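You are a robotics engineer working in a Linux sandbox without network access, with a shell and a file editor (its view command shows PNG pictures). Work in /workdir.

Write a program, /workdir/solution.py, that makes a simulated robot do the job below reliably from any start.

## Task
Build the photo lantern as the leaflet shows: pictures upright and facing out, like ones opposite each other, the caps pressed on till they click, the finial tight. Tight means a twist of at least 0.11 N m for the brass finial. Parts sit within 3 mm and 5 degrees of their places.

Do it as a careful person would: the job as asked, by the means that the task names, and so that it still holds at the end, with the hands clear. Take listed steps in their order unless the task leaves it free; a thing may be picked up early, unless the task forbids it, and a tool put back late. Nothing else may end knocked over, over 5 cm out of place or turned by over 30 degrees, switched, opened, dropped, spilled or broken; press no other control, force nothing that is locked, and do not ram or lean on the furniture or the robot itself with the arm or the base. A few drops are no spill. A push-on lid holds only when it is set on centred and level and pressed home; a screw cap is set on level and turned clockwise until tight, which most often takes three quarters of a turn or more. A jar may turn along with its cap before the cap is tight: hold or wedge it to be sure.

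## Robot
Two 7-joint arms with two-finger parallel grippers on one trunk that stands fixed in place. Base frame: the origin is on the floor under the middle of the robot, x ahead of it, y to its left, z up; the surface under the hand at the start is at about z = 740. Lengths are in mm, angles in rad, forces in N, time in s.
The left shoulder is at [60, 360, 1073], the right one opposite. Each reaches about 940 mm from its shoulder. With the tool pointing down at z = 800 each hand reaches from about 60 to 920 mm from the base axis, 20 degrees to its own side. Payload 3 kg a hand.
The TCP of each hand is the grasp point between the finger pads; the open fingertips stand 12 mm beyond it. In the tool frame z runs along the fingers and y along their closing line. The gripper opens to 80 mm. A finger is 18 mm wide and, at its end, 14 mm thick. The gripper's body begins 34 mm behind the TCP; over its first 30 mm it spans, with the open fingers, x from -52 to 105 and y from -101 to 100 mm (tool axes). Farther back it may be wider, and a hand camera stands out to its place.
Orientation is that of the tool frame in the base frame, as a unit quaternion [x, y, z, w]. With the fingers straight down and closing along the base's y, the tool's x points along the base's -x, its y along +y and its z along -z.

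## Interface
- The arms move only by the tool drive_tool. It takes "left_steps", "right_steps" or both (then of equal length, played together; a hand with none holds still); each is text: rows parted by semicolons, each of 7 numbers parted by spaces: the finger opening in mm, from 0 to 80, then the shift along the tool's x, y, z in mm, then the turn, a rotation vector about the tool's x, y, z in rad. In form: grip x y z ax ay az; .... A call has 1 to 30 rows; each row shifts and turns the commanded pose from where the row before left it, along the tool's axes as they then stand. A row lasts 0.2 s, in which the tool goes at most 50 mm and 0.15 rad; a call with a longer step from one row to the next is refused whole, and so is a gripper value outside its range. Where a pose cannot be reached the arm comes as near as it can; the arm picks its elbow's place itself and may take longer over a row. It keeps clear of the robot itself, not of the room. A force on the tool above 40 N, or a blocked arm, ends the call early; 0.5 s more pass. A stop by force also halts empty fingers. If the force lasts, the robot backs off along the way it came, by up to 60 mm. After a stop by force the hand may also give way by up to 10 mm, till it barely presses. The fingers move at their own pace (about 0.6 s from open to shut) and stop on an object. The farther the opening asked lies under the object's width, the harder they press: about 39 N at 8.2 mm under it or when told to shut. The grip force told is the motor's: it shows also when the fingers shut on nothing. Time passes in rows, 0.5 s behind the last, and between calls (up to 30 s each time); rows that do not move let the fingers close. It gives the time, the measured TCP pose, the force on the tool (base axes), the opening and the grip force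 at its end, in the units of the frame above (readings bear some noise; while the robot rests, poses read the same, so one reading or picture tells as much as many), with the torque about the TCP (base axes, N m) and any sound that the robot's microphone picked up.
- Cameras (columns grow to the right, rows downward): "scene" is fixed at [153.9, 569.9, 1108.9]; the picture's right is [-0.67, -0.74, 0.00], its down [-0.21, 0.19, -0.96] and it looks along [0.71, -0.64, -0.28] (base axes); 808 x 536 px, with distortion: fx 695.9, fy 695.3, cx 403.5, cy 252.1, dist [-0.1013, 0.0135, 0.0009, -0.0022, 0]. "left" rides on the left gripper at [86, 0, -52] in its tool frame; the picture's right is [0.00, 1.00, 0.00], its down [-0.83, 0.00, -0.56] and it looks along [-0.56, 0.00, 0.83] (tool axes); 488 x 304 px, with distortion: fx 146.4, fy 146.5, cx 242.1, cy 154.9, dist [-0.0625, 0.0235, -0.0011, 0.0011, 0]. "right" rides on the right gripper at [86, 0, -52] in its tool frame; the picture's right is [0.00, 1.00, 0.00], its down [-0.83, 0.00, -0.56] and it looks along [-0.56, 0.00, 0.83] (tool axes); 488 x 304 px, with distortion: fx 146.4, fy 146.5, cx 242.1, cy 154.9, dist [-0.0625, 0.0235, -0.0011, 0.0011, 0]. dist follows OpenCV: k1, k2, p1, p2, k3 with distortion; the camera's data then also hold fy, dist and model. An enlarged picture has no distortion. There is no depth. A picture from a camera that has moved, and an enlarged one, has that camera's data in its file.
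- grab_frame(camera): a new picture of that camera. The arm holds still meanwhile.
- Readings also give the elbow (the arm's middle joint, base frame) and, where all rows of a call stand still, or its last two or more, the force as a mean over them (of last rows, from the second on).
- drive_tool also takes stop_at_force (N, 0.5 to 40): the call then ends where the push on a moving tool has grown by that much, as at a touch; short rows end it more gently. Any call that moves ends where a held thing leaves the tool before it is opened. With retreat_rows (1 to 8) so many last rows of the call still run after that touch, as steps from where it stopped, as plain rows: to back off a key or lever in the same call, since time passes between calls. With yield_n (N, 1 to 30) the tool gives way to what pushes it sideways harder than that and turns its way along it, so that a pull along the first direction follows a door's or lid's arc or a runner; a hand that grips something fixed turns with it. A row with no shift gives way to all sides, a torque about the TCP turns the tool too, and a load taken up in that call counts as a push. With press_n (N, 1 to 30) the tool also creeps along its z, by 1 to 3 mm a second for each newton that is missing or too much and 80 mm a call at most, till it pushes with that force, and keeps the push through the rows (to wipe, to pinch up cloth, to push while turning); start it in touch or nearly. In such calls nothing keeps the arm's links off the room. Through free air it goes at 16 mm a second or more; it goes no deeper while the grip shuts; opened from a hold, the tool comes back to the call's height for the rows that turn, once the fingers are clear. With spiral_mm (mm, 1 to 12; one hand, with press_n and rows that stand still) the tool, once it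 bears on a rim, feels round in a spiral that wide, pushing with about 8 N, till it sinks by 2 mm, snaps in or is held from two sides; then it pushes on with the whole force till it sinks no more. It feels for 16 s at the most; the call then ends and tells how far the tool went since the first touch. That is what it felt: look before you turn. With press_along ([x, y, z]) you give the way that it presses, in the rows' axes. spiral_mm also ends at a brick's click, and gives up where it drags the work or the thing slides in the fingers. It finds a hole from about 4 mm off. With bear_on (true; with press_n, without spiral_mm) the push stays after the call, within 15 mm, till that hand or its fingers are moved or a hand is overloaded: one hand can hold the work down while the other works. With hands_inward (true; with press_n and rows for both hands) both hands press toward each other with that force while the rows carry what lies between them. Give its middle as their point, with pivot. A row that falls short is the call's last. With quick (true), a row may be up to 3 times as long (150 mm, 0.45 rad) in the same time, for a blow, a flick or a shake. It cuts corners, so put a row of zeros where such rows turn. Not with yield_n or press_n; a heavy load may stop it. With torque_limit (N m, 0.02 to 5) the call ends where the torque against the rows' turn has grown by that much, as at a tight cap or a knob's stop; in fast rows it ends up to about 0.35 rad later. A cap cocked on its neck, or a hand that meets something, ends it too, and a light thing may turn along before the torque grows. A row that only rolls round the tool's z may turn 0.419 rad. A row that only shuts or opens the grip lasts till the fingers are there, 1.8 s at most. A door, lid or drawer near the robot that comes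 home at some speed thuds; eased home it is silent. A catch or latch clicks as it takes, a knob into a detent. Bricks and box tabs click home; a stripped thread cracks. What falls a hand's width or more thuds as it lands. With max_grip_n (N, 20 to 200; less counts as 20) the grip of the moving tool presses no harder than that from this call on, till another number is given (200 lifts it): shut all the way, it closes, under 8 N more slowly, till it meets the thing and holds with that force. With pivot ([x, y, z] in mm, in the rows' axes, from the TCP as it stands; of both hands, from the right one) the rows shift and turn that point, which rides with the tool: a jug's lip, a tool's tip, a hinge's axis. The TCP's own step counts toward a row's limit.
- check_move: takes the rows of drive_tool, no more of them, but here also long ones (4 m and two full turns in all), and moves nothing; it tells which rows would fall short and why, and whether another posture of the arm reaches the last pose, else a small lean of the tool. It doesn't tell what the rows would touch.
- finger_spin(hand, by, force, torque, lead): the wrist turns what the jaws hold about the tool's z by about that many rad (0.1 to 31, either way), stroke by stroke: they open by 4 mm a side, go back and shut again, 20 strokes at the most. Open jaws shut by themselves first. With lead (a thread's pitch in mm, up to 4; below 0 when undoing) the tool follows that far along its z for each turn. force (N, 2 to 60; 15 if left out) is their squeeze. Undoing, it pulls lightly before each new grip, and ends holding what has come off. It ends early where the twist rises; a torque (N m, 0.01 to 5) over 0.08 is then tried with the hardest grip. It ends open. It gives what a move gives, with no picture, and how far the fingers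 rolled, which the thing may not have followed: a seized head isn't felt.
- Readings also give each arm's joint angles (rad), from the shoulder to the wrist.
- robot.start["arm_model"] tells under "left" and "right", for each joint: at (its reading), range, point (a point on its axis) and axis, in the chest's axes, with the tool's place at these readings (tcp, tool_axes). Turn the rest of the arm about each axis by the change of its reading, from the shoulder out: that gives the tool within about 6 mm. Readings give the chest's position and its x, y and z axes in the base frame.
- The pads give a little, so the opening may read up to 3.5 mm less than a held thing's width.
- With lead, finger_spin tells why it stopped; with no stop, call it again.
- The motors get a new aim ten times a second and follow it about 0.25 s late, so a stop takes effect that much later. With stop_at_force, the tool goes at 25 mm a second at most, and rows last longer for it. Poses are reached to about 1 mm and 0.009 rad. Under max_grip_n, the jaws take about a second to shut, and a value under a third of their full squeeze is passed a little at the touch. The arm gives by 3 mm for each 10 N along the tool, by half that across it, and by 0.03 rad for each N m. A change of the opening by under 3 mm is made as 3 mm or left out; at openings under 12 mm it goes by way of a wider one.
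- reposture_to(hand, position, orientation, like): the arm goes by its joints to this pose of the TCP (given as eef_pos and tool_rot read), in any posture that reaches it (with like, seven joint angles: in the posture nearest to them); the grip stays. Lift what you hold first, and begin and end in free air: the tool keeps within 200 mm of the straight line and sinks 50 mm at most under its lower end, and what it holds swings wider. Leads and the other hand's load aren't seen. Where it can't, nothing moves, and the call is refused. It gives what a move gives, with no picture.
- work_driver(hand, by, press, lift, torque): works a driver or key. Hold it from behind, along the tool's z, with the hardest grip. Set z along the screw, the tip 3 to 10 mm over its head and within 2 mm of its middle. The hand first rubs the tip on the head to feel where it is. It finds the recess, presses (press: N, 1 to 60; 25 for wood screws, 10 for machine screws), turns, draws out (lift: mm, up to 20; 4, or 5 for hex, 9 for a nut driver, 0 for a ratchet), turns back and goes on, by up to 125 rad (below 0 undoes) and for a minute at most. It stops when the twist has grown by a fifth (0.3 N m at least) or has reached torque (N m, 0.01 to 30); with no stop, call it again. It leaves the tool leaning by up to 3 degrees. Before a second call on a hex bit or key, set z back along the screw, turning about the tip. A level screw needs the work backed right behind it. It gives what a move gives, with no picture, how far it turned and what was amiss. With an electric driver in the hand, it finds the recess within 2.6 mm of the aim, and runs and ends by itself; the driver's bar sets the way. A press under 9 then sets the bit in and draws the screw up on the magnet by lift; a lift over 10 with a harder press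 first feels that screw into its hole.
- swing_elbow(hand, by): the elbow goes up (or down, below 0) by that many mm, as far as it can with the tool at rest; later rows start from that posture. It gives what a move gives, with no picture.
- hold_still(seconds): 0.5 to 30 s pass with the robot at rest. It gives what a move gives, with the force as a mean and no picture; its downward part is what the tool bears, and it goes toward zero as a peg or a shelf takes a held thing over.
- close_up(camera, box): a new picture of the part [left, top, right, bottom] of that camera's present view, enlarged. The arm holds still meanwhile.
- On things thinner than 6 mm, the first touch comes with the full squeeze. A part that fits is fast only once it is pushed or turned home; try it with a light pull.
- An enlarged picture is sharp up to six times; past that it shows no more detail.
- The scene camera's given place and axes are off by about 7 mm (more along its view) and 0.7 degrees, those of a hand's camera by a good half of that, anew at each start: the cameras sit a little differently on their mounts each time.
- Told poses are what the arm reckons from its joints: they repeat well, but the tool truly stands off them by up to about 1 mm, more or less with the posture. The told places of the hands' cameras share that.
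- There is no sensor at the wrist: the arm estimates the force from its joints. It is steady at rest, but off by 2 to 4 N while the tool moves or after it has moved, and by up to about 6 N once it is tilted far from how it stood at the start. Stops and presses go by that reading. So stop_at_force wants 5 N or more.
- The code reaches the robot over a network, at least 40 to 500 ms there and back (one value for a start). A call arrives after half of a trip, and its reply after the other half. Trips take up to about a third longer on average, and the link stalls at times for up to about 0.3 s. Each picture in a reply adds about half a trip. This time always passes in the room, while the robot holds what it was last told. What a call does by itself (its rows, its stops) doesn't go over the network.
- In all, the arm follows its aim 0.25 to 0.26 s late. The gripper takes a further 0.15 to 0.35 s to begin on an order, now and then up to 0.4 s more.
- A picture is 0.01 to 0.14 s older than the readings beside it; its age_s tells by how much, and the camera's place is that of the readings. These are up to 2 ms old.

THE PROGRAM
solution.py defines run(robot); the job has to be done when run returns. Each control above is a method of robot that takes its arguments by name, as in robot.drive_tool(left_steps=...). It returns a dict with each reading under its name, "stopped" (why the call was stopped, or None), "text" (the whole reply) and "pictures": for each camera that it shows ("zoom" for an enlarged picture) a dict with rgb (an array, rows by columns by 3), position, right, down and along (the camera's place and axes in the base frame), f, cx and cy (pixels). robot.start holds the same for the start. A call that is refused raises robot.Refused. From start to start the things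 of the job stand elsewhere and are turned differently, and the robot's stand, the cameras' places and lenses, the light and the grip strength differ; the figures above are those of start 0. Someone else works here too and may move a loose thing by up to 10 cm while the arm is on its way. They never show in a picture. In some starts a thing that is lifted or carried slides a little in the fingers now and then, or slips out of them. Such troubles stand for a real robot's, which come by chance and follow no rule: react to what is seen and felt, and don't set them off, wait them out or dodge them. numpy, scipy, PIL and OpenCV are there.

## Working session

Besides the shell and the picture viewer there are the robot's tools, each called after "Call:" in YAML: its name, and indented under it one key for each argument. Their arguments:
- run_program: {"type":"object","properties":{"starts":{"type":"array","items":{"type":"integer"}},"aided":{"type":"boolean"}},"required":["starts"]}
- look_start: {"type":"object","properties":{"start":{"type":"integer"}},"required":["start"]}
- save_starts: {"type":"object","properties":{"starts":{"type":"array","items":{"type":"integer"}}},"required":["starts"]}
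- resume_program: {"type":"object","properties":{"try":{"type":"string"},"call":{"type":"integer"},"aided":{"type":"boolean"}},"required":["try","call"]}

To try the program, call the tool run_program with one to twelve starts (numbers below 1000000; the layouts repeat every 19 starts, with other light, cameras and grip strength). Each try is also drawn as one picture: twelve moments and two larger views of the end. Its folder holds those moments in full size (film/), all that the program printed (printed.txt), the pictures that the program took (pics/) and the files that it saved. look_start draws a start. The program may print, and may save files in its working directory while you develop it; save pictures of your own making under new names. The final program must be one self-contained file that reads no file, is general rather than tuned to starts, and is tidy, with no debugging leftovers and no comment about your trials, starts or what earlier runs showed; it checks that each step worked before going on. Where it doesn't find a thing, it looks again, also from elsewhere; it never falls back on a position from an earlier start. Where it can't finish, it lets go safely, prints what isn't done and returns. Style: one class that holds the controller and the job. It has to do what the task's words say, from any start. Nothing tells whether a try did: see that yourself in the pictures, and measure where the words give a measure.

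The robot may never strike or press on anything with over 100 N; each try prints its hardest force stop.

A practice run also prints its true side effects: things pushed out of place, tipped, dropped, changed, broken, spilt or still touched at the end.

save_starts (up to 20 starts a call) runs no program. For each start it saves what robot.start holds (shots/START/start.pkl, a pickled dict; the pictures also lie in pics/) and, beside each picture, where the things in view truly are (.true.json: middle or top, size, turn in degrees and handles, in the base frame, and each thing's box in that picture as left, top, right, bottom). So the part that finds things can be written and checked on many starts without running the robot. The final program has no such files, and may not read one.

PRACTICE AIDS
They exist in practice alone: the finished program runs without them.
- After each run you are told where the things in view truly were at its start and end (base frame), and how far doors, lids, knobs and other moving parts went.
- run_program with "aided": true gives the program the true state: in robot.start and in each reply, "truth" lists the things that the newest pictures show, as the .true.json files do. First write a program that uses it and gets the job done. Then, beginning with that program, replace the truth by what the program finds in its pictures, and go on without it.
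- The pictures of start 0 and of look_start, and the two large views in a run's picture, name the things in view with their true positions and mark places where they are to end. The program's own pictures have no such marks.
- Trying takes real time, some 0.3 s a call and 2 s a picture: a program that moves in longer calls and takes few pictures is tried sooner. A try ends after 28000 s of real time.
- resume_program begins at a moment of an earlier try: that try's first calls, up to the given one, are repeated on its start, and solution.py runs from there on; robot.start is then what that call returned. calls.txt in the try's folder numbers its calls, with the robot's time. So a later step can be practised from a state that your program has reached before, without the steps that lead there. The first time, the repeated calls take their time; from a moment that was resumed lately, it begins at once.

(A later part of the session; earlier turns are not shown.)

```bash
cd /workdir/dev && sed -n 1,420p p5_job.py
```

```text
# ---------------------------------------------------------------- the job

GENTLE, FIRM = 20, 200


def part(count, seats, entry, height, width, folds, yaws=(0,), spots=((0, 0, 0),), spare=14, tilt=50, score=0.6,
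         rest=2.3, waist=None, topple=5, skew=90, squeeze=FIRM):
    """A kind of part.

    entry, rest: how far over its seat it first meets the lantern, and at most comes to rest.
    height, spots, yaws, tilt: where and how it is held; waist, skew: where, and how far askew, once it has fallen.
    folds: into how many like turns it falls. topple: from what lean it drops back on its foot.
    """
    return Record(**locals())


SIDES = [upright(0, 0, DECK, k * 90 * DEG) @ pose((-ROD, 0, 0)) for k in range(4)]
PANE = dict(entry=POST_TOP - DECK, height=84.5, width=2.4, folds=1, yaws=(90, -90), spare=10, score=0.55,
            spots=[(0, 0, 0), (0, -18, 0), (0, 18, 0)], waist=43)
KIT = {
    "base": part(1, [], 0, POST_TOP + 13, 5, 1, yaws=range(0, 360, 30), tilt=15, score=1.4),
    "rack": part(1, [], 0, 0, 0, 2),
    "light": part(1, [pose((0, 0, DECK))], 7.3, 20.5, 37.8, 24, waist=13, topple=55, squeeze=GENTLE),
    "tube": part(1, [pose((0, 0, DECK))], 7.3, 62, 56, 24, score=0.4, waist=55, topple=10, squeeze=GENTLE),
    "post": part(4, [pose((*at, POCKET_FLOOR)) for at in CORNERS], ROD_TOP - POCKET_FLOOR, 86, 18, 4, score=0.9,
                 waist=72, topple=3, skew=30),
    "dog": part(2, SIDES, **PANE),
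    "hills": part(2, SIDES, **PANE),
    "frame": part(1, [pose((0, 0, POST_TOP))], ROD_TOP - POST_TOP, 6.5, 25, 4, yaws=(90, -90),
                  spots=[(45.5, 0, 0), (45.5, 0, 6.5)]),
    "cap": part(4, [pose((*at, FRAME_TOP)) for at in CORNERS], ROD_TOP - FRAME_TOP, 14.5, 14.8, 24, rest=3.0,
                waist=9, topple=15),
    "roof": part(1, [pose((0, 0, FRAME_TOP - 7))], 7, 43.5, 21.6, 4, yaws=range(0, 90, 15), waist=41,
                 topple=50, skew=0),
    "finial": part(1, [pose((0, 0, NECK_TOP))], 8.2, 13.5, 24, 24, tilt=0, rest=7.2, waist=8, topple=38),
}
STEPS = ("light", "tube", "post", "dog", "hills", "frame", "cap", "roof", "finial")
PANES = ("dog", "hills")
TWO_ENDED = ("post", "tube")
HANDLES = ("frame", "post", *PANES, "cap", "base")
HOLDERS = {"rack": PANES, "board": ("post",)}
SLOTS = [upright(x, y, 0, yaw) for x in (-45, 45) for y in (-56, 56) for yaw in (0, math.pi)]
OUTLOOKS = ((620, 190, 0), (660, 260, 0), (570, 130, 0), (800, 130, 90))
UPPER_ARM, FOREARM, FULL_STRETCH, WRIST_RADIUS = 326.6, 392.8, 712.0, 57.0
TABLE_EDGE, WALL = 550.0, -485.0
AWKWARD, OUT_OF_REACH = 12.0, 1000.0
MOUNT_SPREAD = np.array([4, 4, 6, 0.005, 0.005, 0.005])
SCENE_SPREAD = np.array([16, 16, 16, 0.012, 0.012, 0.012])
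POSE_SPREAD = np.array([0.3, 0.3, 0.3, 0.0007, 0.0007, 0.0007])
AIM_SCATTER = np.diag([0.4, 0.4, 0.4, 0.003, 0.003, 0.003]) ** 2
STILL = np.zeros(6)
first, second = operator.itemgetter(0), operator.itemgetter(1)
Setback = RuntimeError


def item(kind, T):
    """A thing on the bench. Once built in, seat is its pose on the base and fast tells that it needs no more;
    a doubtful one needs a close look."""
    return Record(kind=kind, T=T, seat=None, fast=False, doubtful=False)


def make_plan(cost, hand, thing, take, put, grip):
    """How a thing is moved.

    take, grip: the tool's pose on it, as it stands and as it is counted once held; put: the tool's pose at the goal.
    host, seat, entry: what it goes into, where, and how deep; origin: where it is set down otherwise.
    """
    kit = KIT[thing.kind]
    return Record(cost=cost, hand=hand, thing=thing, take=inv(thing.T) @ take, put=put, grip=grip, hold=inv(grip),
                  host=None, seat=None, entry=kit.entry, origin=thing.T, edgewise=False,
                  opening=kit.width + kit.spare, widths=(max(kit.width - 5, 0.5), kit.width + 2))


def middle_of(thing):
    return place(thing.T, MIDDLES[thing.kind])


def slid(pivot, shift, turn, share=1.0):
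    """A move along the bench: a turn about the pivot and a shift, or some share of both."""
    return upright(*(pivot + share * shift), share * turn) @ pose(np.negative(pivot))


def has_fallen(thing):
    """Whether a thing has to be set up before it can be built in."""
    return bool(KIT[thing.kind].waist) and lean_of(thing.T) > (8 if thing.kind in PANES else 25) * DEG


@contextlib.contextmanager
def supposing(things, poses):
    """For a while, count some things as having other poses."""
    before = [thing.T for thing in things]
    for thing, T in zip(things, poses):
        thing.T = T
    yield
    for thing, T in zip(things, before):
        thing.T = T


class LanternBuilder:
    """Finds the kit, then takes one part after the other, lines it up by eye and seats it by feel."""

    def __init__(self, robot):
        self.robot = robot
        self.state = dict(robot.start)
        self.lenses = {name: dict(picture, rgb=None, size=np.array(picture["rgb"].shape[1::-1]))
                       for name, picture in robot.start["pictures"].items()}
        self.mounts = {name: np.zeros(6) for name in self.lenses}
        self.scene_helps = False
        self.hands = []
        for name, side in (("left", 1), ("right", -1)):
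            shoulder = np.add(robot.start["chest position"], robot.start["arm_model"][name]["point"][1])
            self.hands.append(Record(name=name, side=side, shoulder=shoulder, grip=80.0, load=None, hold=None,
                                     plan=None, calibrated=False))
            self.forget_aim(self.hands[-1])
        self.table = 740.0
        self.things, self.underlays = [], []
        self.base = self.handled = None
        self.greys = {}
        self.drawn = set()
        self.failed = []
        self.remedies = []
        self.heard = ""

    # ------------------------------------------------------------ moving

    def call(self, control, **arguments):
        try:
            reply = getattr(self.robot, control)(**arguments)
        except self.robot.Refused as refusal:
            raise Setback(f"{control} was refused: {refusal}") from refusal
        self.state.update(reply)
        self.heard += str(reply.get("heard", ""))
        for hand in self.hands:
            if hand.load:
                hand.load.T = self.tool(hand) @ hand.hold
        return reply

    def read(self, hand, name):
        return self.state[f"{hand.name}_{name}"]

    def tool(self, hand):
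        return pose(self.read(hand, "eef_pos"), Rotation.from_quat(self.read(hand, "tool_rot")).as_rotvec())

    def forget_aim(self, hand):
        hand.aim, hand.doubt = self.tool(hand), AIM_SCATTER.copy()

    def note_aim(self, hand, aim):
        """The joints stop in small steps round the commanded pose: a Kalman filter keeps track of the latter."""
        carry = np.eye(6)
        carry[:3, 3:] = np.cross(np.eye(3), aim[:3, 3] - hand.aim[:3, 3]).T
        doubt = carry @ hand.doubt @ carry.T + 0.01 * AIM_SCATTER
        T = self.tool(hand)
        miss = np.r_[T[:3, 3] - aim[:3, 3], turn_of(T @ inv(aim))]
        if miss @ np.linalg.solve(doubt + AIM_SCATTER, miss) > 45:
            return self.forget_aim(hand)
        gain = doubt @ np.linalg.inv(doubt + AIM_SCATTER)
        fix = gain @ miss
        hand.aim, hand.doubt = pose(aim[:3, 3] + fix[:3], fix[3:]) @ pose(-aim[:3, 3]) @ aim, doubt - gain @ doubt

    def grips(self, plan):
        """Whether the fingers stand as wide as they do on the plan's thing."""
        return plan.widths[0] < self.read(plan.hand, "width") < plan.widths[1]

    def move(self, hand, control, /, **arguments):
        """A call that moves a hand; gives why it was stopped, or None."""
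        reply = self.call(control, **arguments)
        stopped = reply["stopped"] or ("the arm touched something" if " leant on " in reply["text"] else None)
        if stopped:
            self.forget_aim(hand)
        if hand.load and not self.grips(hand.plan):
            hand.load, hand.plan.thing.doubtful = None, True
            if hand.plan.host is self.base and self.off_seat(hand.plan, hand.plan.thing.T)[0] < 40:
                self.leave_in_seat(hand.plan)
            raise Setback(f"the {hand.plan.thing.kind} has slipped out")
        return stopped

    def drive(self, hand, rows, **options):
        """Play rows; gives why they were stopped, or None."""
        for start in range(0, len(rows), 30):
            some = rows[start:start + 30]
            text = ";".join(" ".join(f"{v:.6f}" for v in (hand.grip, *row)) for row in some)
            stopped = self.move(hand, "drive_tool", **{hand.name + "_steps": text}, **options)
            if stopped:
                return stopped
            if "press_n" in options:
                self.forget_aim(hand)
            elif np.any(some):
                self.note_aim(hand, functools.reduce(np.matmul, [pose(row[:3], row[3:]) for row in some], hand.aim))
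        return None

    @staticmethod
    def rows_to(hand, path, step):
        """Rows that lead straight from pose to pose, at most step mm each."""
        T, rows = hand.aim, []
        for goal in path:
            distance, angle = gap(T, goal)
            n = max(1, math.ceil(distance / step), math.ceil(angle / 0.14))
            shift, turn = (goal[:3, 3] - T[:3, 3]) / n, turn_of(inv(T) @ goal) / n
            for _ in range(n):
                rows.append((*(shift @ T[:3, :3]), *turn))
                T = pose(shift) @ T @ pose(turn=turn)
        return rows

    def go(self, hand, path, step=45.0, **options):
        return self.drive(hand, self.rows_to(hand, path, step) + [STILL] * (0 if options else 2), **options)

    def set_grip(self, hand, opening, squeeze=FIRM):
        hand.grip = min(80.0, opening)
        self.drive(hand, [STILL] * 2, max_grip_n=squeeze)

    def press(self, hand, force, rows, **options):
        """Push straight down with this force through some rows."""
        down = [float(v) for v in -UP @ self.tool(hand)[:3, :3]]
        self.drive(hand, rows, press_n=force, press_along=down, **options)

    @staticmethod
    def stretch(hand, T):
        """How far the wrist has to be from the shoulder for this tool pose."""
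        away = T[:3, 3] - 207 * T[:3, 2] - hand.shoulder
        along = away @ T[:3, 2]
        return math.hypot(along, np.linalg.norm(away - along * T[:3, 2]) - 88)

    @staticmethod
    def forearm(hand, T, hub=None):
        """The forearm's axes (along, to its left, above it) at a tool pose, with the elbow up."""
        fingers, away = T[:3, 2], T[:3, 3] - 207 * T[:3, 2] - hand.shoulder
        away = away - 88 * unit(away - (away @ fingers) * fingers) if hub is None else hub - hand.shoulder
        length = np.linalg.norm(away)
        corner = np.clip((length ** 2 + FOREARM ** 2 - UPPER_ARM ** 2) / (2 * length * FOREARM), -1, 1)
        pitch = math.asin(away[2] / length) - math.acos(corner) - 12 * DEG
        return (upright(0, 0, 0, math.atan2(away[1], away[0])) @ pose(turn=(0, -pitch, 0)))[:3, :3].T

    def bend(self, hand, T):
        """How far the tool has to point above the forearm's line; 0 if it points below."""
        along, _, above = self.forearm(hand, T) @ T[:3, 2]
        return math.acos(min(along, 1.0)) if above > 0 else 0.0

    def wrist(self, hand, T):
        """The middles of balls that cover the wrist, whose hub stands out to the right, and the forearm's end."""
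        joint, hub = T[:3, 3] - 207 * T[:3, 2], None
        for _ in range(2):
            axes = self.forearm(hand, T, hub)
            _, left, above = axes @ T[:3, 2]
            aside = unit(np.array([0, above, -left]) @ axes) * (-1 if above > abs(left) else 1)
            hub = joint - 88 * np.cross(aside, T[:3, 2])
        return np.vstack([joint, hub + np.array([(0, 0), (40, 0), (80, 0), (65, -70), (30, -140)]) @ (aside, axes[0])])

    @staticmethod
    def twist(hand, T):
        """The tool's heading, and how far that is from the middle of the last joint's range."""
        away = T[:3, 3] - hand.shoulder
        middle = math.atan2(away[1], away[0]) - hand.side * 45 * DEG
        off = wrap(math.atan2(-T[0, 1], T[1, 1]) - middle)
        return middle + off, off

    def drawn_in(self, hand, T, limit=FULL_STRETCH - 12):
        """The pose, drawn toward the shoulder as far as the arm's length and the leaflet ask, and off the wall."""
        back = pose((*(5 * unit(hand.shoulder[:2] - T[:2, 3])), 0))
        for _ in range(60):
            if self.stretch(hand, T) < limit and self.nearness(T, hand.grip, self.all_of("leaflet")) > 12:
                break
            T = back @ T
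        rightmost = min(self.wrist(hand, T)[:, 1].min() + 10 - WRIST_RADIUS,
                        place(T, hand_corners(hand.grip))[:, 1].min() - 15)
        return pose((0, max(WALL - rightmost, 0), 0)) @ T

    def lifted(self, hand, T):
        """The pose, raised till the hand and its load pass over everything on the bench."""
        points = hand_corners(hand.grip)
        if hand.load:
            points = np.vstack([points, place(hand.hold, SKINS[hand.load.kind])])
        tops = [place(thing.T, SKINS[thing.kind])[:, 2].max() for thing in self.lying_about() if thing.kind != "leaflet"]
        lowest = min(place(T, points)[:, 2].min(), self.wrist(hand, T)[:, 2].min() - WRIST_RADIUS)
        return raised(T, max(0.0, max(tops + [self.table + ROD_TOP]) + 18 - lowest))

    def posture(self, hand, T):
        """The joint angles that give a tool pose with the elbow up and the forearm rolled no more than need be."""
        def miss(angles):
            U = pose(model["tcp"], Rotation.from_matrix(np.transpose(model["tool_axes"])).as_rotvec())
            for point, axis, turn in list(zip(model["point"], model["axis"], angles - model["at"]))[::-1]:
                U = pose(point, np.multiply(axis, turn)) @ pose(np.negative(point)) @ U
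            return np.r_[U[:3, 3] + chest - T[:3, 3], 300 * turn_of(inv(U) @ T), 20 * angles[2], 3 * angles[4]]

        model, chest = self.robot.start["arm_model"][hand.name], self.robot.start["chest position"]
        heading = math.atan2(*(T[:3, 3] - hand.shoulder)[1::-1])
        limits = np.transpose(model["range"]) + [[0.05], [-0.05]]
        rough = (-hand.side * heading, 0.5, 0, 1.7, 0, 1.0, hand.side * (self.twist(hand, T)[0] - heading))
        return least_squares(miss, np.clip(rough, *limits), bounds=limits, xtol=1e-3).x

    def swing_to(self, hand, T):
        """Go to a pose by the joints, so that the elbow does not drift toward the wall."""
        stopped = self.move(hand, "reposture_to", hand=hand.name, position=T[:3, 3].tolist(),
                            orientation=Rotation.from_matrix(T[:3, :3]).as_quat().tolist(),
                            like=self.posture(hand, T).tolist())
        if stopped:
            raise Setback(f"stopped on the way: {stopped}")
        self.note_aim(hand, T)

    def travel(self, hand, goal):
        """Up, and across to just over goal, turning the way that the last joint allows."""
        ends = [self.lifted(hand, T) for T in (hand.aim, goal)]
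        if gap(hand.aim, ends[0])[0] > 1 and self.go(hand, [self.drawn_in(hand, ends[0], FULL_STRETCH)]):
            raise Setback("the hand does not get up")
        if abs(self.read(hand, "width") - hand.grip) > 2 and not hand.load:
            self.set_grip(hand, hand.grip)
        yaws = [self.twist(hand, T)[0] for T in ends]
        before, after = (pose(turn=(0, 0, -yaw))[:3, :3] @ T[:3, :3] for yaw, T in zip(yaws, ends))
        swing = Rotation.from_matrix(before.T @ after).as_rotvec()
        sweep = abs(yaws[1] - yaws[0]) * max(np.linalg.norm(T[:2, 2]) for T in ends) + np.linalg.norm(swing)
        n = 1 + int(max(gap(*ends)[0] / 180, sweep / 0.45, abs(yaws[1] - yaws[0])))
        for s in np.arange(1, n) / n:
            T = upright(*(ends[0][:3, 3] * (1 - s) + ends[1][:3, 3] * s), yaws[0] * (1 - s) + yaws[1] * s)
            T[:3, :3] = T[:3, :3] @ before @ pose(turn=swing * s)[:3, :3]
            self.swing_to(hand, self.drawn_in(hand, self.lifted(hand, T)))
        self.swing_to(hand, self.drawn_in(hand, ends[1], FULL_STRETCH - 3))

    def park(self, hand):
        rest = tool_pose((470, 330, self.table + 500) if hand.side > 0 else (600, -320, self.table + 400))
        if gap(self.tool(hand), rest)[0] > 20:
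            self.travel(hand, rest)

    def other(self, hand):
        return self.hands[hand is self.hands[0]]

    def nearest_hand(self, at):
        return min(self.hands, key=lambda hand: math.dist(at, hand.shoulder))

    # ------------------------------------------------------------ looking

    def lying_about(self):
        return [thing for thing in self.things if all(thing is not hand.load for hand in self.hands)]

    def snap(self, camera, points, margin=10.0):
        """An enlarged picture that takes in these points."""
        lens = self.lenses[camera]
        hand = next((hand for hand in self.hands if hand.name == camera), None)
        if hand:
            told = self.tool(hand) @ CAMERA_MOUNT
        else:
            told = pose(lens["position"])
            told[:3, :3] = np.array([lens[k] for k in ("right", "down", "along")]).T
        error = pose(self.mounts[camera][:3], self.mounts[camera][3:])
        local = place(inv(told @ error), np.reshape(points, (-1, 3)))
        depth = np.maximum(local[:, 2:], 20.0)
        ray = np.clip(local[:, :2] / depth, -1.7, 1.7)
        r2 = (ray ** 2).sum(axis=1, keepdims=True)
        pixels = (lens["cx"], lens["cy"]) + lens["f"] * ray * (1 + lens["dist"][0] * r2 + lens["dist"][1] * r2 ** 2)
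        border = lens["f"] * margin / depth
        low, high = (np.clip(p, 0, lens["size"]) for p in ((pixels - border).min(axis=0), (pixels + border).max(axis=0)))
        half = lens["size"] / 2 * np.clip(((high - low) / lens["size"]).max(), 1 / 6, 0.62)
        middle = np.clip((low + high) / 2, half, lens["size"] - half)
        picture = self.call("close_up", camera=camera, box=[int(v) for v in (*(middle - half), *(middle + half))])
        view = make_view(picture["pictures"]["zoom"], camera, self.read(hand, "eef_pos") if hand else None)
        view.T = view.told @ error
        view.opening = self.read(hand, "width") if hand else None
        view.hands = [(hand_shape(self.read(h, "width"), h is hand), self.tool(h)) for h in self.hands]
        return view

    def snap_thing(self, camera, thing, margin=10.0):
        return self.snap(camera, place(thing.T, SKINS[thing.kind][::5]), margin)

    def sight(self, view, thing, moves):
        """A thing as it should show in a view, with whatever may stand in its way."""
        eye, middle = view.T[:3, 3], thing.T[:3, 3]
        line = eye + np.outer(np.linspace(0, 1, 25), middle - eye)
        others = [(SHAPES[other.kind], other.T) for other in self.things if other is not thing
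                  and np.linalg.norm(line - other.T[:3, 3], axis=1).min() < 190 and other.kind != "leaflet"]
        return sighting(view, SHAPES[thing.kind], thing.T, moves, others + view.hands)

    def shift_thing(self, thing, T):
        """Note a thing's new pose; what is built on the base goes along with it."""
        if thing is self.base:
            for other in self.things:
                if other.seat is not None:
                    other.T = T @ inv(thing.T) @ other.T
        thing.T = T

    def locate(self, thing, views, reach, turn=0.12, rise=0.0, lean=0.0, slack=0.4, **scoring):
        """Fit a thing's pose to views, looking so far round its present one; gives the pose and its support."""
        spans = {0: (reach, reach / 8), 1: (reach, reach / 8)}
        leans = lean_of(thing.T) > 25 * DEG
        if KIT[thing.kind].folds <= 4 or leans:
            spans[5] = (turn, turn / 4)
        if rise > 2:
            spans[2] = (rise, rise / 4)
        frame = pose(middle_of(thing)) if leans else thing.T
        values = {"thing": np.zeros(6)}
        sightings = [self.sight(view, thing, [("thing", frame, 1)]) for view in views]
        vote(sightings, values, "thing", spans, 1.5 * reach + 30 * turn)
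        sway = max(lean, 0.03 * (thing.kind in PANES and not leans))
        spread = [reach, reach, max(rise, 0.3), lean, sway, turn if 5 in spans else 0]
        radii = (6, 4, 2.5, 1.5, 1.2) if lean else (2.5, 1.5, 1.0, 0.7)
        refine(sightings, values, {"thing": np.array(spread)}, radii, slack)
        self.judge(sightings, values)
        return moved(sightings[0], values), support_of(sightings, **scoring)

    def judge(self, sightings, values):
        return support_of(sightings)

    def survey(self, attempt, masked):
        """Colour plans of the bench from both sides, by the hands that are free, without the masked things."""
        free = [hand for hand in self.hands if not hand.load]
        masked = [*masked, *(hand.load for hand in self.hands if hand.load)]
        x, y, yaw = OUTLOOKS[attempt]
        plans = []
        for side in (1, -1):
            hand = max(free, key=lambda hand: hand.side * side)
            self.park(self.other(hand))
            hand.grip = 80.0
            across = side * y if hand.side == side else side * 40
            spot = tool_pose((x, across, self.table + 290), -side * yaw * DEG, (0 if yaw else 12) * DEG)
            self.travel(hand, self.drawn_in(hand, spot))
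            views = [self.snap(hand.name, [(ahead, across + aside, self.table + 20)], 135)
                     for ahead in (650, 880) for aside in (-250, 0, 230)]
            plans.append(colour_plan(views, self.table, masked))
            self.greys[hand.name] = plans[-1].grey
        return plans

    def pin_down(self, thing, views):
        """The best fit round a rough pose, begun anew from beside it while the support is poor."""
```

```bash
cd /workdir/dev && sed -n 420,860p p5_job.py
```

```text
        """The best fit round a rough pose, begun anew from beside it while the support is poor."""
        rough, best = thing.T, (thing.T, -1.0)
        for yaw in (0, 30, -30) if thing.kind == "post" else (0,):
            for x, y in ((0, 0), (6, 0), (-6, 0), (0, 6), (0, -6)):
                thing.T = rough @ upright(x, y, 0, yaw * DEG)
                fit = self.locate(thing, views, 8, 0.2)
                if fit[1] > best[1] + 0.08:
                    best = fit
                if best[1] > 0.72 or thing.kind in ("cap", "finial"):
                    return best
        return best

    def find(self, kind, plans, count):
        """Add up to count things of a kind, at the best places in the plans that nothing else takes."""
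        views = [view for plan in plans for view in plan.views]
        found = []
        for score, T in propose(plans, kind, count + 6):
            thing = item(kind, T)
            if score > KIT[kind].score and not self.taken(thing, found):
                thing.T, support = self.pin_down(thing, views)
                thing.merit = score + support * (kind not in ("cap", "finial"))
                if (support > 0.5 or kind != "frame") and not self.taken(thing, found):
                    found.append(thing)
        self.things += sorted(found, key=lambda thing: -thing.merit)[:count]

    def over_base(self, at):
        return np.abs(place(inv(self.base.T), at)[:2]).max() < 64

    def behind_leaflet(self, T):
        spots = [place(inv(leaflet.T), T[:3, 3]) for leaflet in self.all_of("leaflet")]
        return any(x > -10 and abs(y) < 285 for x, y, _ in spots)

    def taken(self, thing, more):
        """Whether a thing's place is within another one, or behind the leaflet."""
        for other in self.loose("base", *STEPS) + self.built() + more:
            size = np.abs(SKINS[other.kind][:, :2]).max(axis=0) * (2 if other.kind == thing.kind else 1) + 6
            away = np.abs(place(inv(other.T), thing.T[:3, 3])[:2])
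            away = away if KIT[other.kind].folds <= 4 else np.linalg.norm(away)
            apart = math.dist(middle_of(other)[:2], thing.T[:2, 3])
            if apart < 22 if has_fallen(other) else (away < size).all():
                return True
        return self.behind_leaflet(thing.T)

    def spot_base(self):
        """Find the bare base by its colours and edges anywhere on the bench, and the leaflet behind it."""
        for attempt in range(3):
            plans = self.survey(attempt, [])
            views = [view for plan in plans for view in plan.views]
            fits = [(score, *self.locate(item("base", T), views, 8, slack=1.2))
                    for score, T in propose(plans, "base", 4)]
            for score, T, support in sorted(fits, key=lambda fit: -fit[0] - fit[2]):
                if score + support > KIT["base"].score:
                    self.base = item("base", T)
                    behind = [U for _, U in propose(plans, "leaflet", 6) if U[0, 3] > T[0, 3] + 50]
                    self.things = [self.base] + [item("leaflet", U @ pose(turn=(0, LEAFLET_LEAN, 0))) for U in behind[:1]]
                    return
        raise Setback("the base is not to be seen")

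    def find_base(self):
        """Look for the base where it was, then round about; gives the plans that show it."""
        known = self.base.T
        for attempt in range(3):
            plans = self.survey(attempt, [])
            views = [view for plan in plans for view in plan.views]
            near = [T for _, T in propose(plans, "base", 12) if math.dist(T[:2, 3], known[:2, 3]) < 130]
            best = (known, 0.5)
            for T in [known] + [upright(*T[:3, 3], yaw_of(known) + yaw * DEG)
                                for T in near + [known] for yaw in (0, 12, -12, 24, -24, 36, -36, 45)]:
                if best[1] < 0.8:
                    self.shift_thing(self.base, T)
                    best = max(best, self.locate(self.base, views, 8), key=second)
            self.shift_thing(self.base, best[0])
            if best[1] > 0.5:
                return plans
        raise Setback("the base is not to be seen")

    def take_stock(self):
        """Find the base and every part that is still loose."""
        known = [thing for thing in self.loose(*STEPS) if not thing.doubtful and lean_of(thing.T) < 0.06]
        anew = not self.all_of(*STEPS)
        self.forget([thing for thing in self.standing(*STEPS) if not self.over_base(middle_of(thing))])
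        plans = self.find_base()
        if self.built():
            masked = self.built() + [hand.load for hand in self.hands if hand.load]
            plans = [colour_plan(plan.views, self.table, masked) for plan in plans]
        for attempt in (1, 2, None) if anew else (None,):
            for kind in ("frame", "roof", "tube", "light", "dog", "hills", "post", "finial", "cap"):
                if self.missing(kind):
                    self.find(kind, plans, self.missing(kind))
            if attempt is None or not any(self.missing(kind) for kind in STEPS):
                break
            plans = self.survey(attempt, [])
        for thing in self.loose(*STEPS):
            thing.doubtful = not anew and not any(
                other.kind == thing.kind and np.linalg.norm(other.T[:3, 3] - thing.T[:3, 3]) < 6 for other in known)
        self.note_holders([view for plan in plans for view in plan.views])

    def note_holders(self, views):
        """The rack, the board and the frame's strips lie under their parts, or else where these were."""
        self.underlays = self.underlays or [item("frame", frame.T) for frame in self.loose("frame")]
        posts = [thing for thing in self.standing("post") if not thing.doubtful]
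        if len(posts) == 4 or not self.all_of("board"):
            self.forget(self.all_of("board"))
            self.things += [item("board", upright(*post.T[:3, 3], yaw_of(post.T))) for post in posts]
        places, panes = [rack.T for rack in self.all_of("rack")], [pane.T for pane in self.standing(*PANES)]
        if panes:
            places.append(upright(*np.mean(panes, axis=0)[:2, 3], self.table + 8, np.median([*map(yaw_of, panes)])))
        if places:
            self.things += [] if self.all_of("rack") else [item("rack", places[0])]
            self.trace(*self.all_of("rack"), places, views)

    def trace(self, rack, places, views):
        """Find the rack at one of these places, or else within a hand's width of the first; it stays there if unseen."""
        around = [pose((x, y, 0)) @ places[0] for x, y in itertools.product((0, -60, 60), repeat=2)]
        for n, T in enumerate(places + around):
            for reach, turn in ((45, 0.25), (12, 0.12))[n < len(places):]:
                with supposing([rack], [T]):
                    T, support = self.locate(rack, views, reach, turn)
            if support > 0.5:
                rack.T = T
                return

    def examine(self, guess):
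        """Look closely from several sides at where a thing is guessed to be, and note what lies there, if anything."""
        kind, at = guess.kind, middle_of(guess)
        hand = self.nearest_hand(at)
        self.park(self.other(hand))
        hand.grip, views = 80.0, []
        sides, margin = ((50, -20, -90, -160), 40) if kind in PANES else ((50, -20, -90), 22)
        focus = (*at[:2], np.clip(at[2], self.table + 20, self.table + (140 if self.over_base(at) else 20)))
        for yaw in math.atan2(*(at - hand.shoulder)[1::-1]) + hand.side * np.array(sides) * DEG:
            self.travel(hand, self.drawn_in(hand, tool_pose(place(upright(*focus, yaw), (-30, 0, 140)), yaw)))
            views.append(self.snap(hand.name, focus, np.ptp(SKINS[kind], axis=0).max() / 2 + margin))
        thing = (self.make_out_pane if kind in PANES else self.make_out)(guess, views)
        if thing and not self.is_known(thing):
            self.things.append(thing)

    def is_known(self, thing):
        """Whether a find coincides with a part that is known already."""
        return any(KDTree(place(other.T, SKINS[other.kind] * (0.5, 0.5, 1))).query(middle_of(thing))[0] < 8
                   for other in self.all_of(*(PANES if thing.kind in PANES else [thing.kind])))

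    def make_out_pane(self, guess, views):
        """Try the guess and the rack's slots; else it may lie any way: search for it by colour. None if none fits."""
        kind, at = guess.kind, middle_of(guess)
        for view in views:
            free = unmasked(view, self.all_of("leaflet", "light", "tube", *PANES))
            maps = colours(view.rgb / self.greys[view.camera])
            view.maps = {name: cv2.GaussianBlur(share * free, (0, 0), 2) for name, share in maps.items()}
        slots = [rack.T @ slot for rack, slot in self.free_slots(guess) if math.dist((rack.T @ slot)[:2, 3], at[:2]) < 50]
        rough, best = search_pane(kind, views, at, self.table, 140 if self.over_base(at) else 70), (None, 0.55)
        for T in [guess.T, *slots[::2], rough, spun(kind, rough, (math.pi / 2, 0, 0))]:
            for reach in (10, 3) if best[1] < 0.75 else ():
                T, support = self.locate(item(kind, T), views, reach, 0.12, min(reach, 6), 0.1, 0.7, unseen=50)
                best = max(best, (T, support), key=second)
        if best[0] is None:
            return None
        kind, T = tell_pane(item(kind, (self.handled or guess).T), best[0], views)
        return item(kind, self.on_table(kind, T) if place(T, MIDDLES[kind])[2] < self.table + 3 else T)

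    def free_slots(self, thing):
        """The rack's slots that nothing else takes up or lies across, as (rack, slot)."""
        others = [other for other in self.lying_about() if other is not thing and other.kind != "rack"]
        tree = KDTree(np.vstack([place(other.T, SKINS[other.kind]) for other in others]))
        return [(rack, slot) for rack in self.all_of("rack") for slot in SLOTS
                if tree.query(place(rack.T @ slot, SKINS["pane"]))[0].min() > 8]

    def make_out(self, guess, views):
        """Try the guess, the ways that a thing rests on the table or a holder, then propped up; None if none fits."""
        def fit(T, reach, rise):
            return self.locate(item(kind, T), views, reach, 0.2, rise, 0.1, 0.7, unseen=50)

        kind, at = guess.kind, middle_of(guess)
        best = max((None, 0.46 if kind == "post" else 0.52), fit(fit(guess.T, 10, 2)[0], 3, 3), key=second)
        levels = (0, 12)
        if self.over_base(at):
            levels = (max(DECK, place(guess.T, SKINS[kind])[:, 2].min() - self.table), DECK, 0)
        for floors, leans in ((levels, RESTS[kind][1]), (levels[:1], (12, 25, 45, 65, 78))):
            fits = [fit(upright(*at[:2], self.table + floor, yaw * DEG) @ resting(kind, lean), 16, 2)
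                    for floor, lean in itertools.product(floors, leans) if best[1] < 0.68
                    for yaw in range(0, 360 if lean % 180 else 90 if KIT[kind].folds <= 4 else 1, 22)]
            for rough in sorted(fits, key=lambda found: -found[1])[:4]:
                closer = fit(rough[0], 8, 8)
                best = max(best, fit(closer[0], 3, 3), closer, rough, key=second)
        if best[0] is None:
            return None
        return item(kind, spun(kind, best[0], (math.pi * (kind in TWO_ENDED and best[0][2, 2] < 0), 0, 0)))

    def seek(self, kind):
        """Look closely at a kind's doubtful things, and search the bench and the lantern for its missing ones."""
        doubtful = [thing for thing in self.loose(kind) if thing.doubtful]
        self.forget(doubtful)
        for thing in doubtful:
            self.examine(thing)
        tried, harmless = [], [*HOLDERS] + ["base"] * (RESTS[kind][0] not in ("brass", "wood"))
        for attempt, outlook in enumerate((0, 3, 1, 2)):
            if attempt == 2 and self.missing(kind):
                self.examine(item(kind, raised(self.base.T, max(KIT[kind].seats[0][2, 3], DECK + 22))))
            if not self.missing(kind):
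                return
            plans = self.survey(outlook, [thing for thing in self.things if thing.kind not in harmless])
            places = [(max(abs(T[1, 3]) - 420, 0) / 100 + 0.3 * self.over_base(T[:3, 3]) - score, T @ resting(kind, lean))
                      for lean in RESTS[kind][1] for score, T in propose(plans, kind, 5, fallen_look(kind, lean))]
            for _, T in sorted(places, key=first):
                guess = item(kind, T)
                fresh = all(math.dist(middle_of(guess)[:2], at) > 16 for at in tried) and not self.behind_leaflet(T)
                if self.missing(kind) and fresh and len(tried) < 2 * attempt + 1 and not self.is_known(guess):
                    tried.append(middle_of(guess)[:2])
                    self.examine(guess)

    def forget(self, things):
        self.things = [thing for thing in self.things if all(thing is not other for other in things)]

    def all_of(self, *kinds):
        return [thing for thing in self.things if thing.kind in kinds]

    def loose(self, *kinds):
        return [thing for thing in self.lying_about() if thing.kind in kinds and thing.seat is None]

    def standing(self, *kinds):
        return [thing for thing in self.loose(*kinds) if not has_fallen(thing)]

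    def built(self):
        return [thing for thing in self.things if thing.seat is not None]

    def missing(self, kind):
        return max(KIT[kind].count - len(self.all_of(kind)), 0)

    # ------------------------------------------------------------ learning how the cameras sit

    def calibrate_on_fingers(self, hand):
        """Views of the finger pads tell where the camera sits on its mount; gives their sightings."""
        self.park(self.other(hand))
        self.travel(hand, tool_pose((620, 190 * hand.side, self.table + 290), tilt=12 * DEG))
        sightings = []
        for opening in (40, 80):
            self.set_grip(hand, opening)
            self.call("hold_still", seconds=0.5)
            for side in (1, -1):
                view = self.snap(hand.name, place(self.tool(hand), (0, side * (opening / 2 + 5), 0)), 26)
                sightings.append(sighting(view, finger_marks(view.opening), view.tool, [("mount", view.told, -1)]))
        for s in sightings:
            s.view.T = s.view.told
        best = (0.7, None)
        for depth in range(-20, 21, 5):
            values = {"mount": np.array([0.0, 0, depth, 0, 0, 0])}
            vote(sightings, values, "mount", {0: (14.4, 0.8), 1: (14.4, 0.8), 2: (3, 1)}, 22)
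            refine(sightings, values, {"mount": MOUNT_SPREAD}, (2, 1.5, 1, 0.6))
            best = max(best, (self.judge(sightings, values), values["mount"]), key=first)
        if best[1] is None:
            raise Setback(f"the {hand.name} camera does not show the fingers")
        self.mounts[hand.name] = best[1]
        return sightings

    def calibrate_on_base(self, hand, sightings):
        """Views of the base from four sides tell how the camera is turned on its mount."""
        self.park(self.other(hand))
        values, spreads = {"mount": self.mounts[hand.name].copy(), "base": np.zeros(6)}, {"mount": MOUNT_SPREAD}
        spreads["base"] = np.array([3, 3, 3, 0, 0, 0.02])
        sightings, base = list(sightings), self.base.T
        for n, (x, y, yaw, tilt) in enumerate([(-100, 0, 0, 28), (-70, -20, 50, 10), (-40, 30, 0, 0), (-30, 70, -85, 5)]):
            at = base[:3, 3] + (x, y * hand.side, 225)
            self.travel(hand, self.drawn_in(hand, tool_pose(at, yaw * hand.side * DEG, tilt * DEG)))
            views = [self.snap_thing(hand.name, self.base, 4), self.snap(hand.name, base[:3, 3] + 64 * UP, 45)]
            T, support = self.locate(self.base, views, 8, 0.04, slack=1.2)
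            if support < 0.5 or n and gap(T, base)[0] > 8:
                raise Setback("the base has moved")
            base = self.base.T = T if n == 0 else base
            values[n], spreads[n] = np.zeros(6), POSE_SPREAD
            for view in views:
                view.T = view.told
                moves = [("base", base, 1), (n, pose(view.tool[:3, 3]), -1), ("mount", view.told, -1)]
                sightings.append(sighting(view, SHAPES["base"], base, moves, view.hands))
        refine(sightings, values, spreads, (3, 2, 1.5, 1, 0.8))
        if min(self.judge(sightings[n:n + 2], values) for n in range(4, 12, 2)) < 0.75:
            raise Setback("the views of the base do not agree")
        self.mounts[hand.name] = values["mount"]
        self.base.T = base @ pose(values["base"][:3], values["base"][3:])
        self.table = self.base.T[2, 3]

    def calibrate_scene(self):
        views = [self.snap_thing("scene", self.base, 30)]
        values = {"mount": np.zeros(6)}
        sightings = [self.sight(view, self.base, [("mount", view.told, -1)]) for view in views]
        vote(sightings, values, "mount", {0: (32, 0.8), 1: (32, 0.8)}, 45)
        refine(sightings, values, {"mount": SCENE_SPREAD}, (4, 3, 2, 1.5, 1, 0.7))
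        self.mounts["scene"] = values["mount"]
        self.scene_helps = self.judge(sightings, values) > 0.55

    def get_ready(self):
        """Calibrate what cameras still need it, then find the kit."""
        fresh = [hand for hand in self.hands if not hand.calibrated]
        fingers = {hand.name: self.calibrate_on_fingers(hand) for hand in fresh}
        if fresh:
            self.spot_base()
        for hand in fresh[::-1]:
            self.calibrate_on_base(hand, fingers[hand.name])
            hand.calibrated = True
        self.take_stock()
        if not self.scene_helps and not self.built():
            self.park(self.hands[0])
            self.calibrate_scene()

    # ------------------------------------------------------------ choosing a hand and a grip

    @staticmethod
    def nearness(T, opening, things):
        """How near the hand comes to these things on its way straight down to T."""
        back = inv(T)
        points = [place(back @ thing.T, SKINS[thing.kind]) for thing in things
                  if np.linalg.norm(thing.T[:3, 3] - T[:3, 3]) < (700 if thing.kind == "leaflet" else 330)]
        points = np.vstack(points + [np.zeros((0, 3))])
        x, y, z = points.T
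        near = (np.abs(x - 28) < 100 + 130 * abs(T[2, 0])) & (np.abs(y) < 122) & (z < 32)
        return box_distance(hand_boxes(opening), points[near], -T[2, :3])

    def wrist_room(self, hand, T, things):
        """How near the wrist comes to these things, the table and the wall on the right."""
        balls = self.wrist(hand, T)
        room = min(balls[:, 2].min() - self.table, balls[:, 1].min() - WALL + 10)
        for thing in things if balls[:, 2].min() < self.table + 260 else ():
            room = min(room, cdist(balls, place(thing.T, SKINS[thing.kind][::3])).min() - 12)
        return room - WRIST_RADIUS

    def clearance(self, hand, T, opening, things):
        """How near hand and wrist come to these things, the table, the wall and what lies at the bench's left end."""
        x, y, z = place(T, hand_corners(opening)).T
        left_end = np.maximum(max(WORK_Y[1], T[1, 3] + 30) - y, z - self.table - 90)
        room = min(z.min() - self.table + 2, y.min() - WORK_Y[0], left_end.min(), self.wrist_room(hand, T, things))
        return min(room, self.nearness(T, opening, things)) if room > 0 else room

    def strain(self, hand, T, rise):
        """How awkward a tool pose is for the arm, with the way straight up from it; infinite out of reach."""
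        stretch = max(self.stretch(hand, raised(T, h)) for h in (0, rise))
        twist = abs(self.twist(hand, T)[1]) / DEG
        if stretch > FULL_STRETCH or twist > 152 or T[2, 2] > -0.45:
            return math.inf
        bend = self.bend(hand, T) / DEG
        cost = (max(stretch - 685, 0) / 14) ** 2 + (max(twist - 90, 0) / 45) ** 2 + (max(bend - 12, 0) / 8) ** 2
        return cost + (stretch + twist) / 400 if bend < 30 else math.inf

    def easiest_of(self, hand, ways, opening, things, rise):
        """The least awkward of some (cost, tool pose) that keeps clear of things, as (effort, tool pose)."""
        best = (math.inf, None)
        for cost, tool in sorted(((cost + self.strain(hand, tool, rise), tool) for cost, tool in ways),
                                 key=first):
            if cost >= best[0]:
                break
            room = self.clearance(hand, tool, opening, things)
            cost += max(9 - room, 0) ** 2 / 16 if room > 1 else math.inf
            cost += 8 * sum((np.abs(tool - T) < (0.13, 0.13, 0.13, 8)).all() for T in self.failed)
            if cost < best[0]:
                best = (cost, tool)
        return best

    def easiest(self, hand, thing, T, grip, rise, leans=(0,)):
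        """The least awkward of the like ways to put the tool to a thing at T."""
        kit = KIT[thing.kind]
        things = [other for other in self.things
                  if other is not thing and not (thing is self.base and other.seat is not None)]
        ways = [(abs(lean) * 0.6, T @ pose(turn=(0, 0, 2 * math.pi * k / kit.folds)) @ grip @ pose(turn=(lean * DEG, 0, 0)))
                for lean, k in itertools.product(leans, range(kit.folds))]
        return self.easiest_of(hand, ways, kit.width + kit.spare, things, rise)

    def plan(self, things, goals, spots=None):
        """For each goal and thing, the best free hand and grip to take the thing and put it there."""
        kit = KIT[things[0].kind]
        spots = spots or kit.spots
        leans = range(-18, 19) if things[0].kind in PANES else (0,)
        plans = [[Record(cost=math.inf) for _ in things] for _ in goals]
        for tilt in sorted(range(-kit.tilt, kit.tilt + 1, 5), key=abs):
            for hand, yaw, spot in itertools.product(self.hands, kit.yaws, spots):
                cost = (tilt / 20) ** 2 + (0.5 if spot != spots[0] else 0)
                grip = raised(tool_pose(spot, yaw * DEG, tilt * DEG), kit.height + finger_depth(tilt) - FINGER_TIP)
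                taking = functools.cache(lambda i: self.easiest(hand, things[i], things[i].T, grip, 30, leans))
                for goal, row in zip(goals, plans):
                    if hand.load or cost + 3 >= max(plan.cost for plan in row):
                        continue
                    effort, put = self.easiest(hand, things[0], goal, grip, kit.entry + 10)
                    for i, thing in enumerate(things):
                        if cost + effort + 1.5 < row[i].cost and cost + effort + taking(i)[0] < row[i].cost:
                            row[i] = make_plan(cost + effort + taking(i)[0], hand, thing, taking(i)[1], put, grip)
        return plans

    def handle(self, thing, goal, spots=None):
        plan = self.plan([thing], [goal], spots)[0][0]
        if plan.cost == math.inf:
            raise Setback(f"no grip reaches the {thing.kind}")
        return plan

    def free_seats(self, kind):
        """The sets of seats that the loose things of a kind may still go to."""
        built = self.built()
        if kind not in PANES:
            return [[seat for seat in KIT[kind].seats
                     if not any(thing.kind == kind and gap(thing.seat, seat)[0] < 1 for thing in built)]]
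        sets = []
        for pair in (SIDES[0::2], SIDES[1::2]):
            there = {i: thing.kind for thing in built if thing.kind in PANES
                     for i, seat in enumerate(pair) if gap(thing.seat, seat)[0] < 1}
            if set(there.values()) <= {kind} and len(there) == sum(thing.kind == kind for thing in built):
                sets.append([seat for i, seat in enumerate(pair) if i not in there])
        return sets

    def share_out(self, kind, seats):
        """Plans that pair the loose things of a kind with these seats: as many as can be, at the least effort."""
        loose = self.standing(kind)
        if not loose:
            raise Setback(f"no standing {kind} is to be seen")
        plans = self.plan(loose, [self.base.T @ seat for seat in seats])
        for seat, row in zip(seats, plans):
            for plan in row:
                plan.host, plan.seat, plan.cost = self.base, seat, min(plan.cost, OUT_OF_REACH)
        return [plans[i][k] for i, k in zip(*linear_sum_assignment([[plan.cost for plan in row] for row in plans]))]

    def allot(self, kind):
        """The least effort to build in what is loose of a kind, with the plans for that."""
        options = []
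        for n, seats in enumerate(self.free_seats(kind)):
            plans = self.share_out(kind, seats)
            later = []
            if kind == "dog" and len(seats) == 2 and self.standing("hills"):
                later = self.share_out("hills", SIDES[1 - n::2])
            options.append((sum(plan.cost for plan in plans + later) + 6 * n, plans + later))
        return min(options, key=first)

    def choose(self, kind):
        """The plan for the next standing thing of a kind, if there is one: the far seats come first."""
        if not self.standing(kind):
            return None
        effort, plans = self.allot(kind)
        if max(plan.cost for plan in plans) > AWKWARD and self.draw_in(kind, effort):
            effort, plans = self.allot(kind)
        plans = [plan for plan in plans if plan.cost < OUT_OF_REACH and plan.thing.kind == kind]
        return max(plans, key=lambda plan: (self.base.T @ plan.seat)[0, 3], default=None)

    # ------------------------------------------------------------ taking a part

    def follow(self, plan, views, reach):
        """Look at the thing that is to be taken; gives the tool pose that takes it."""
        thing, before = plan.thing, plan.thing.T @ plan.take
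```

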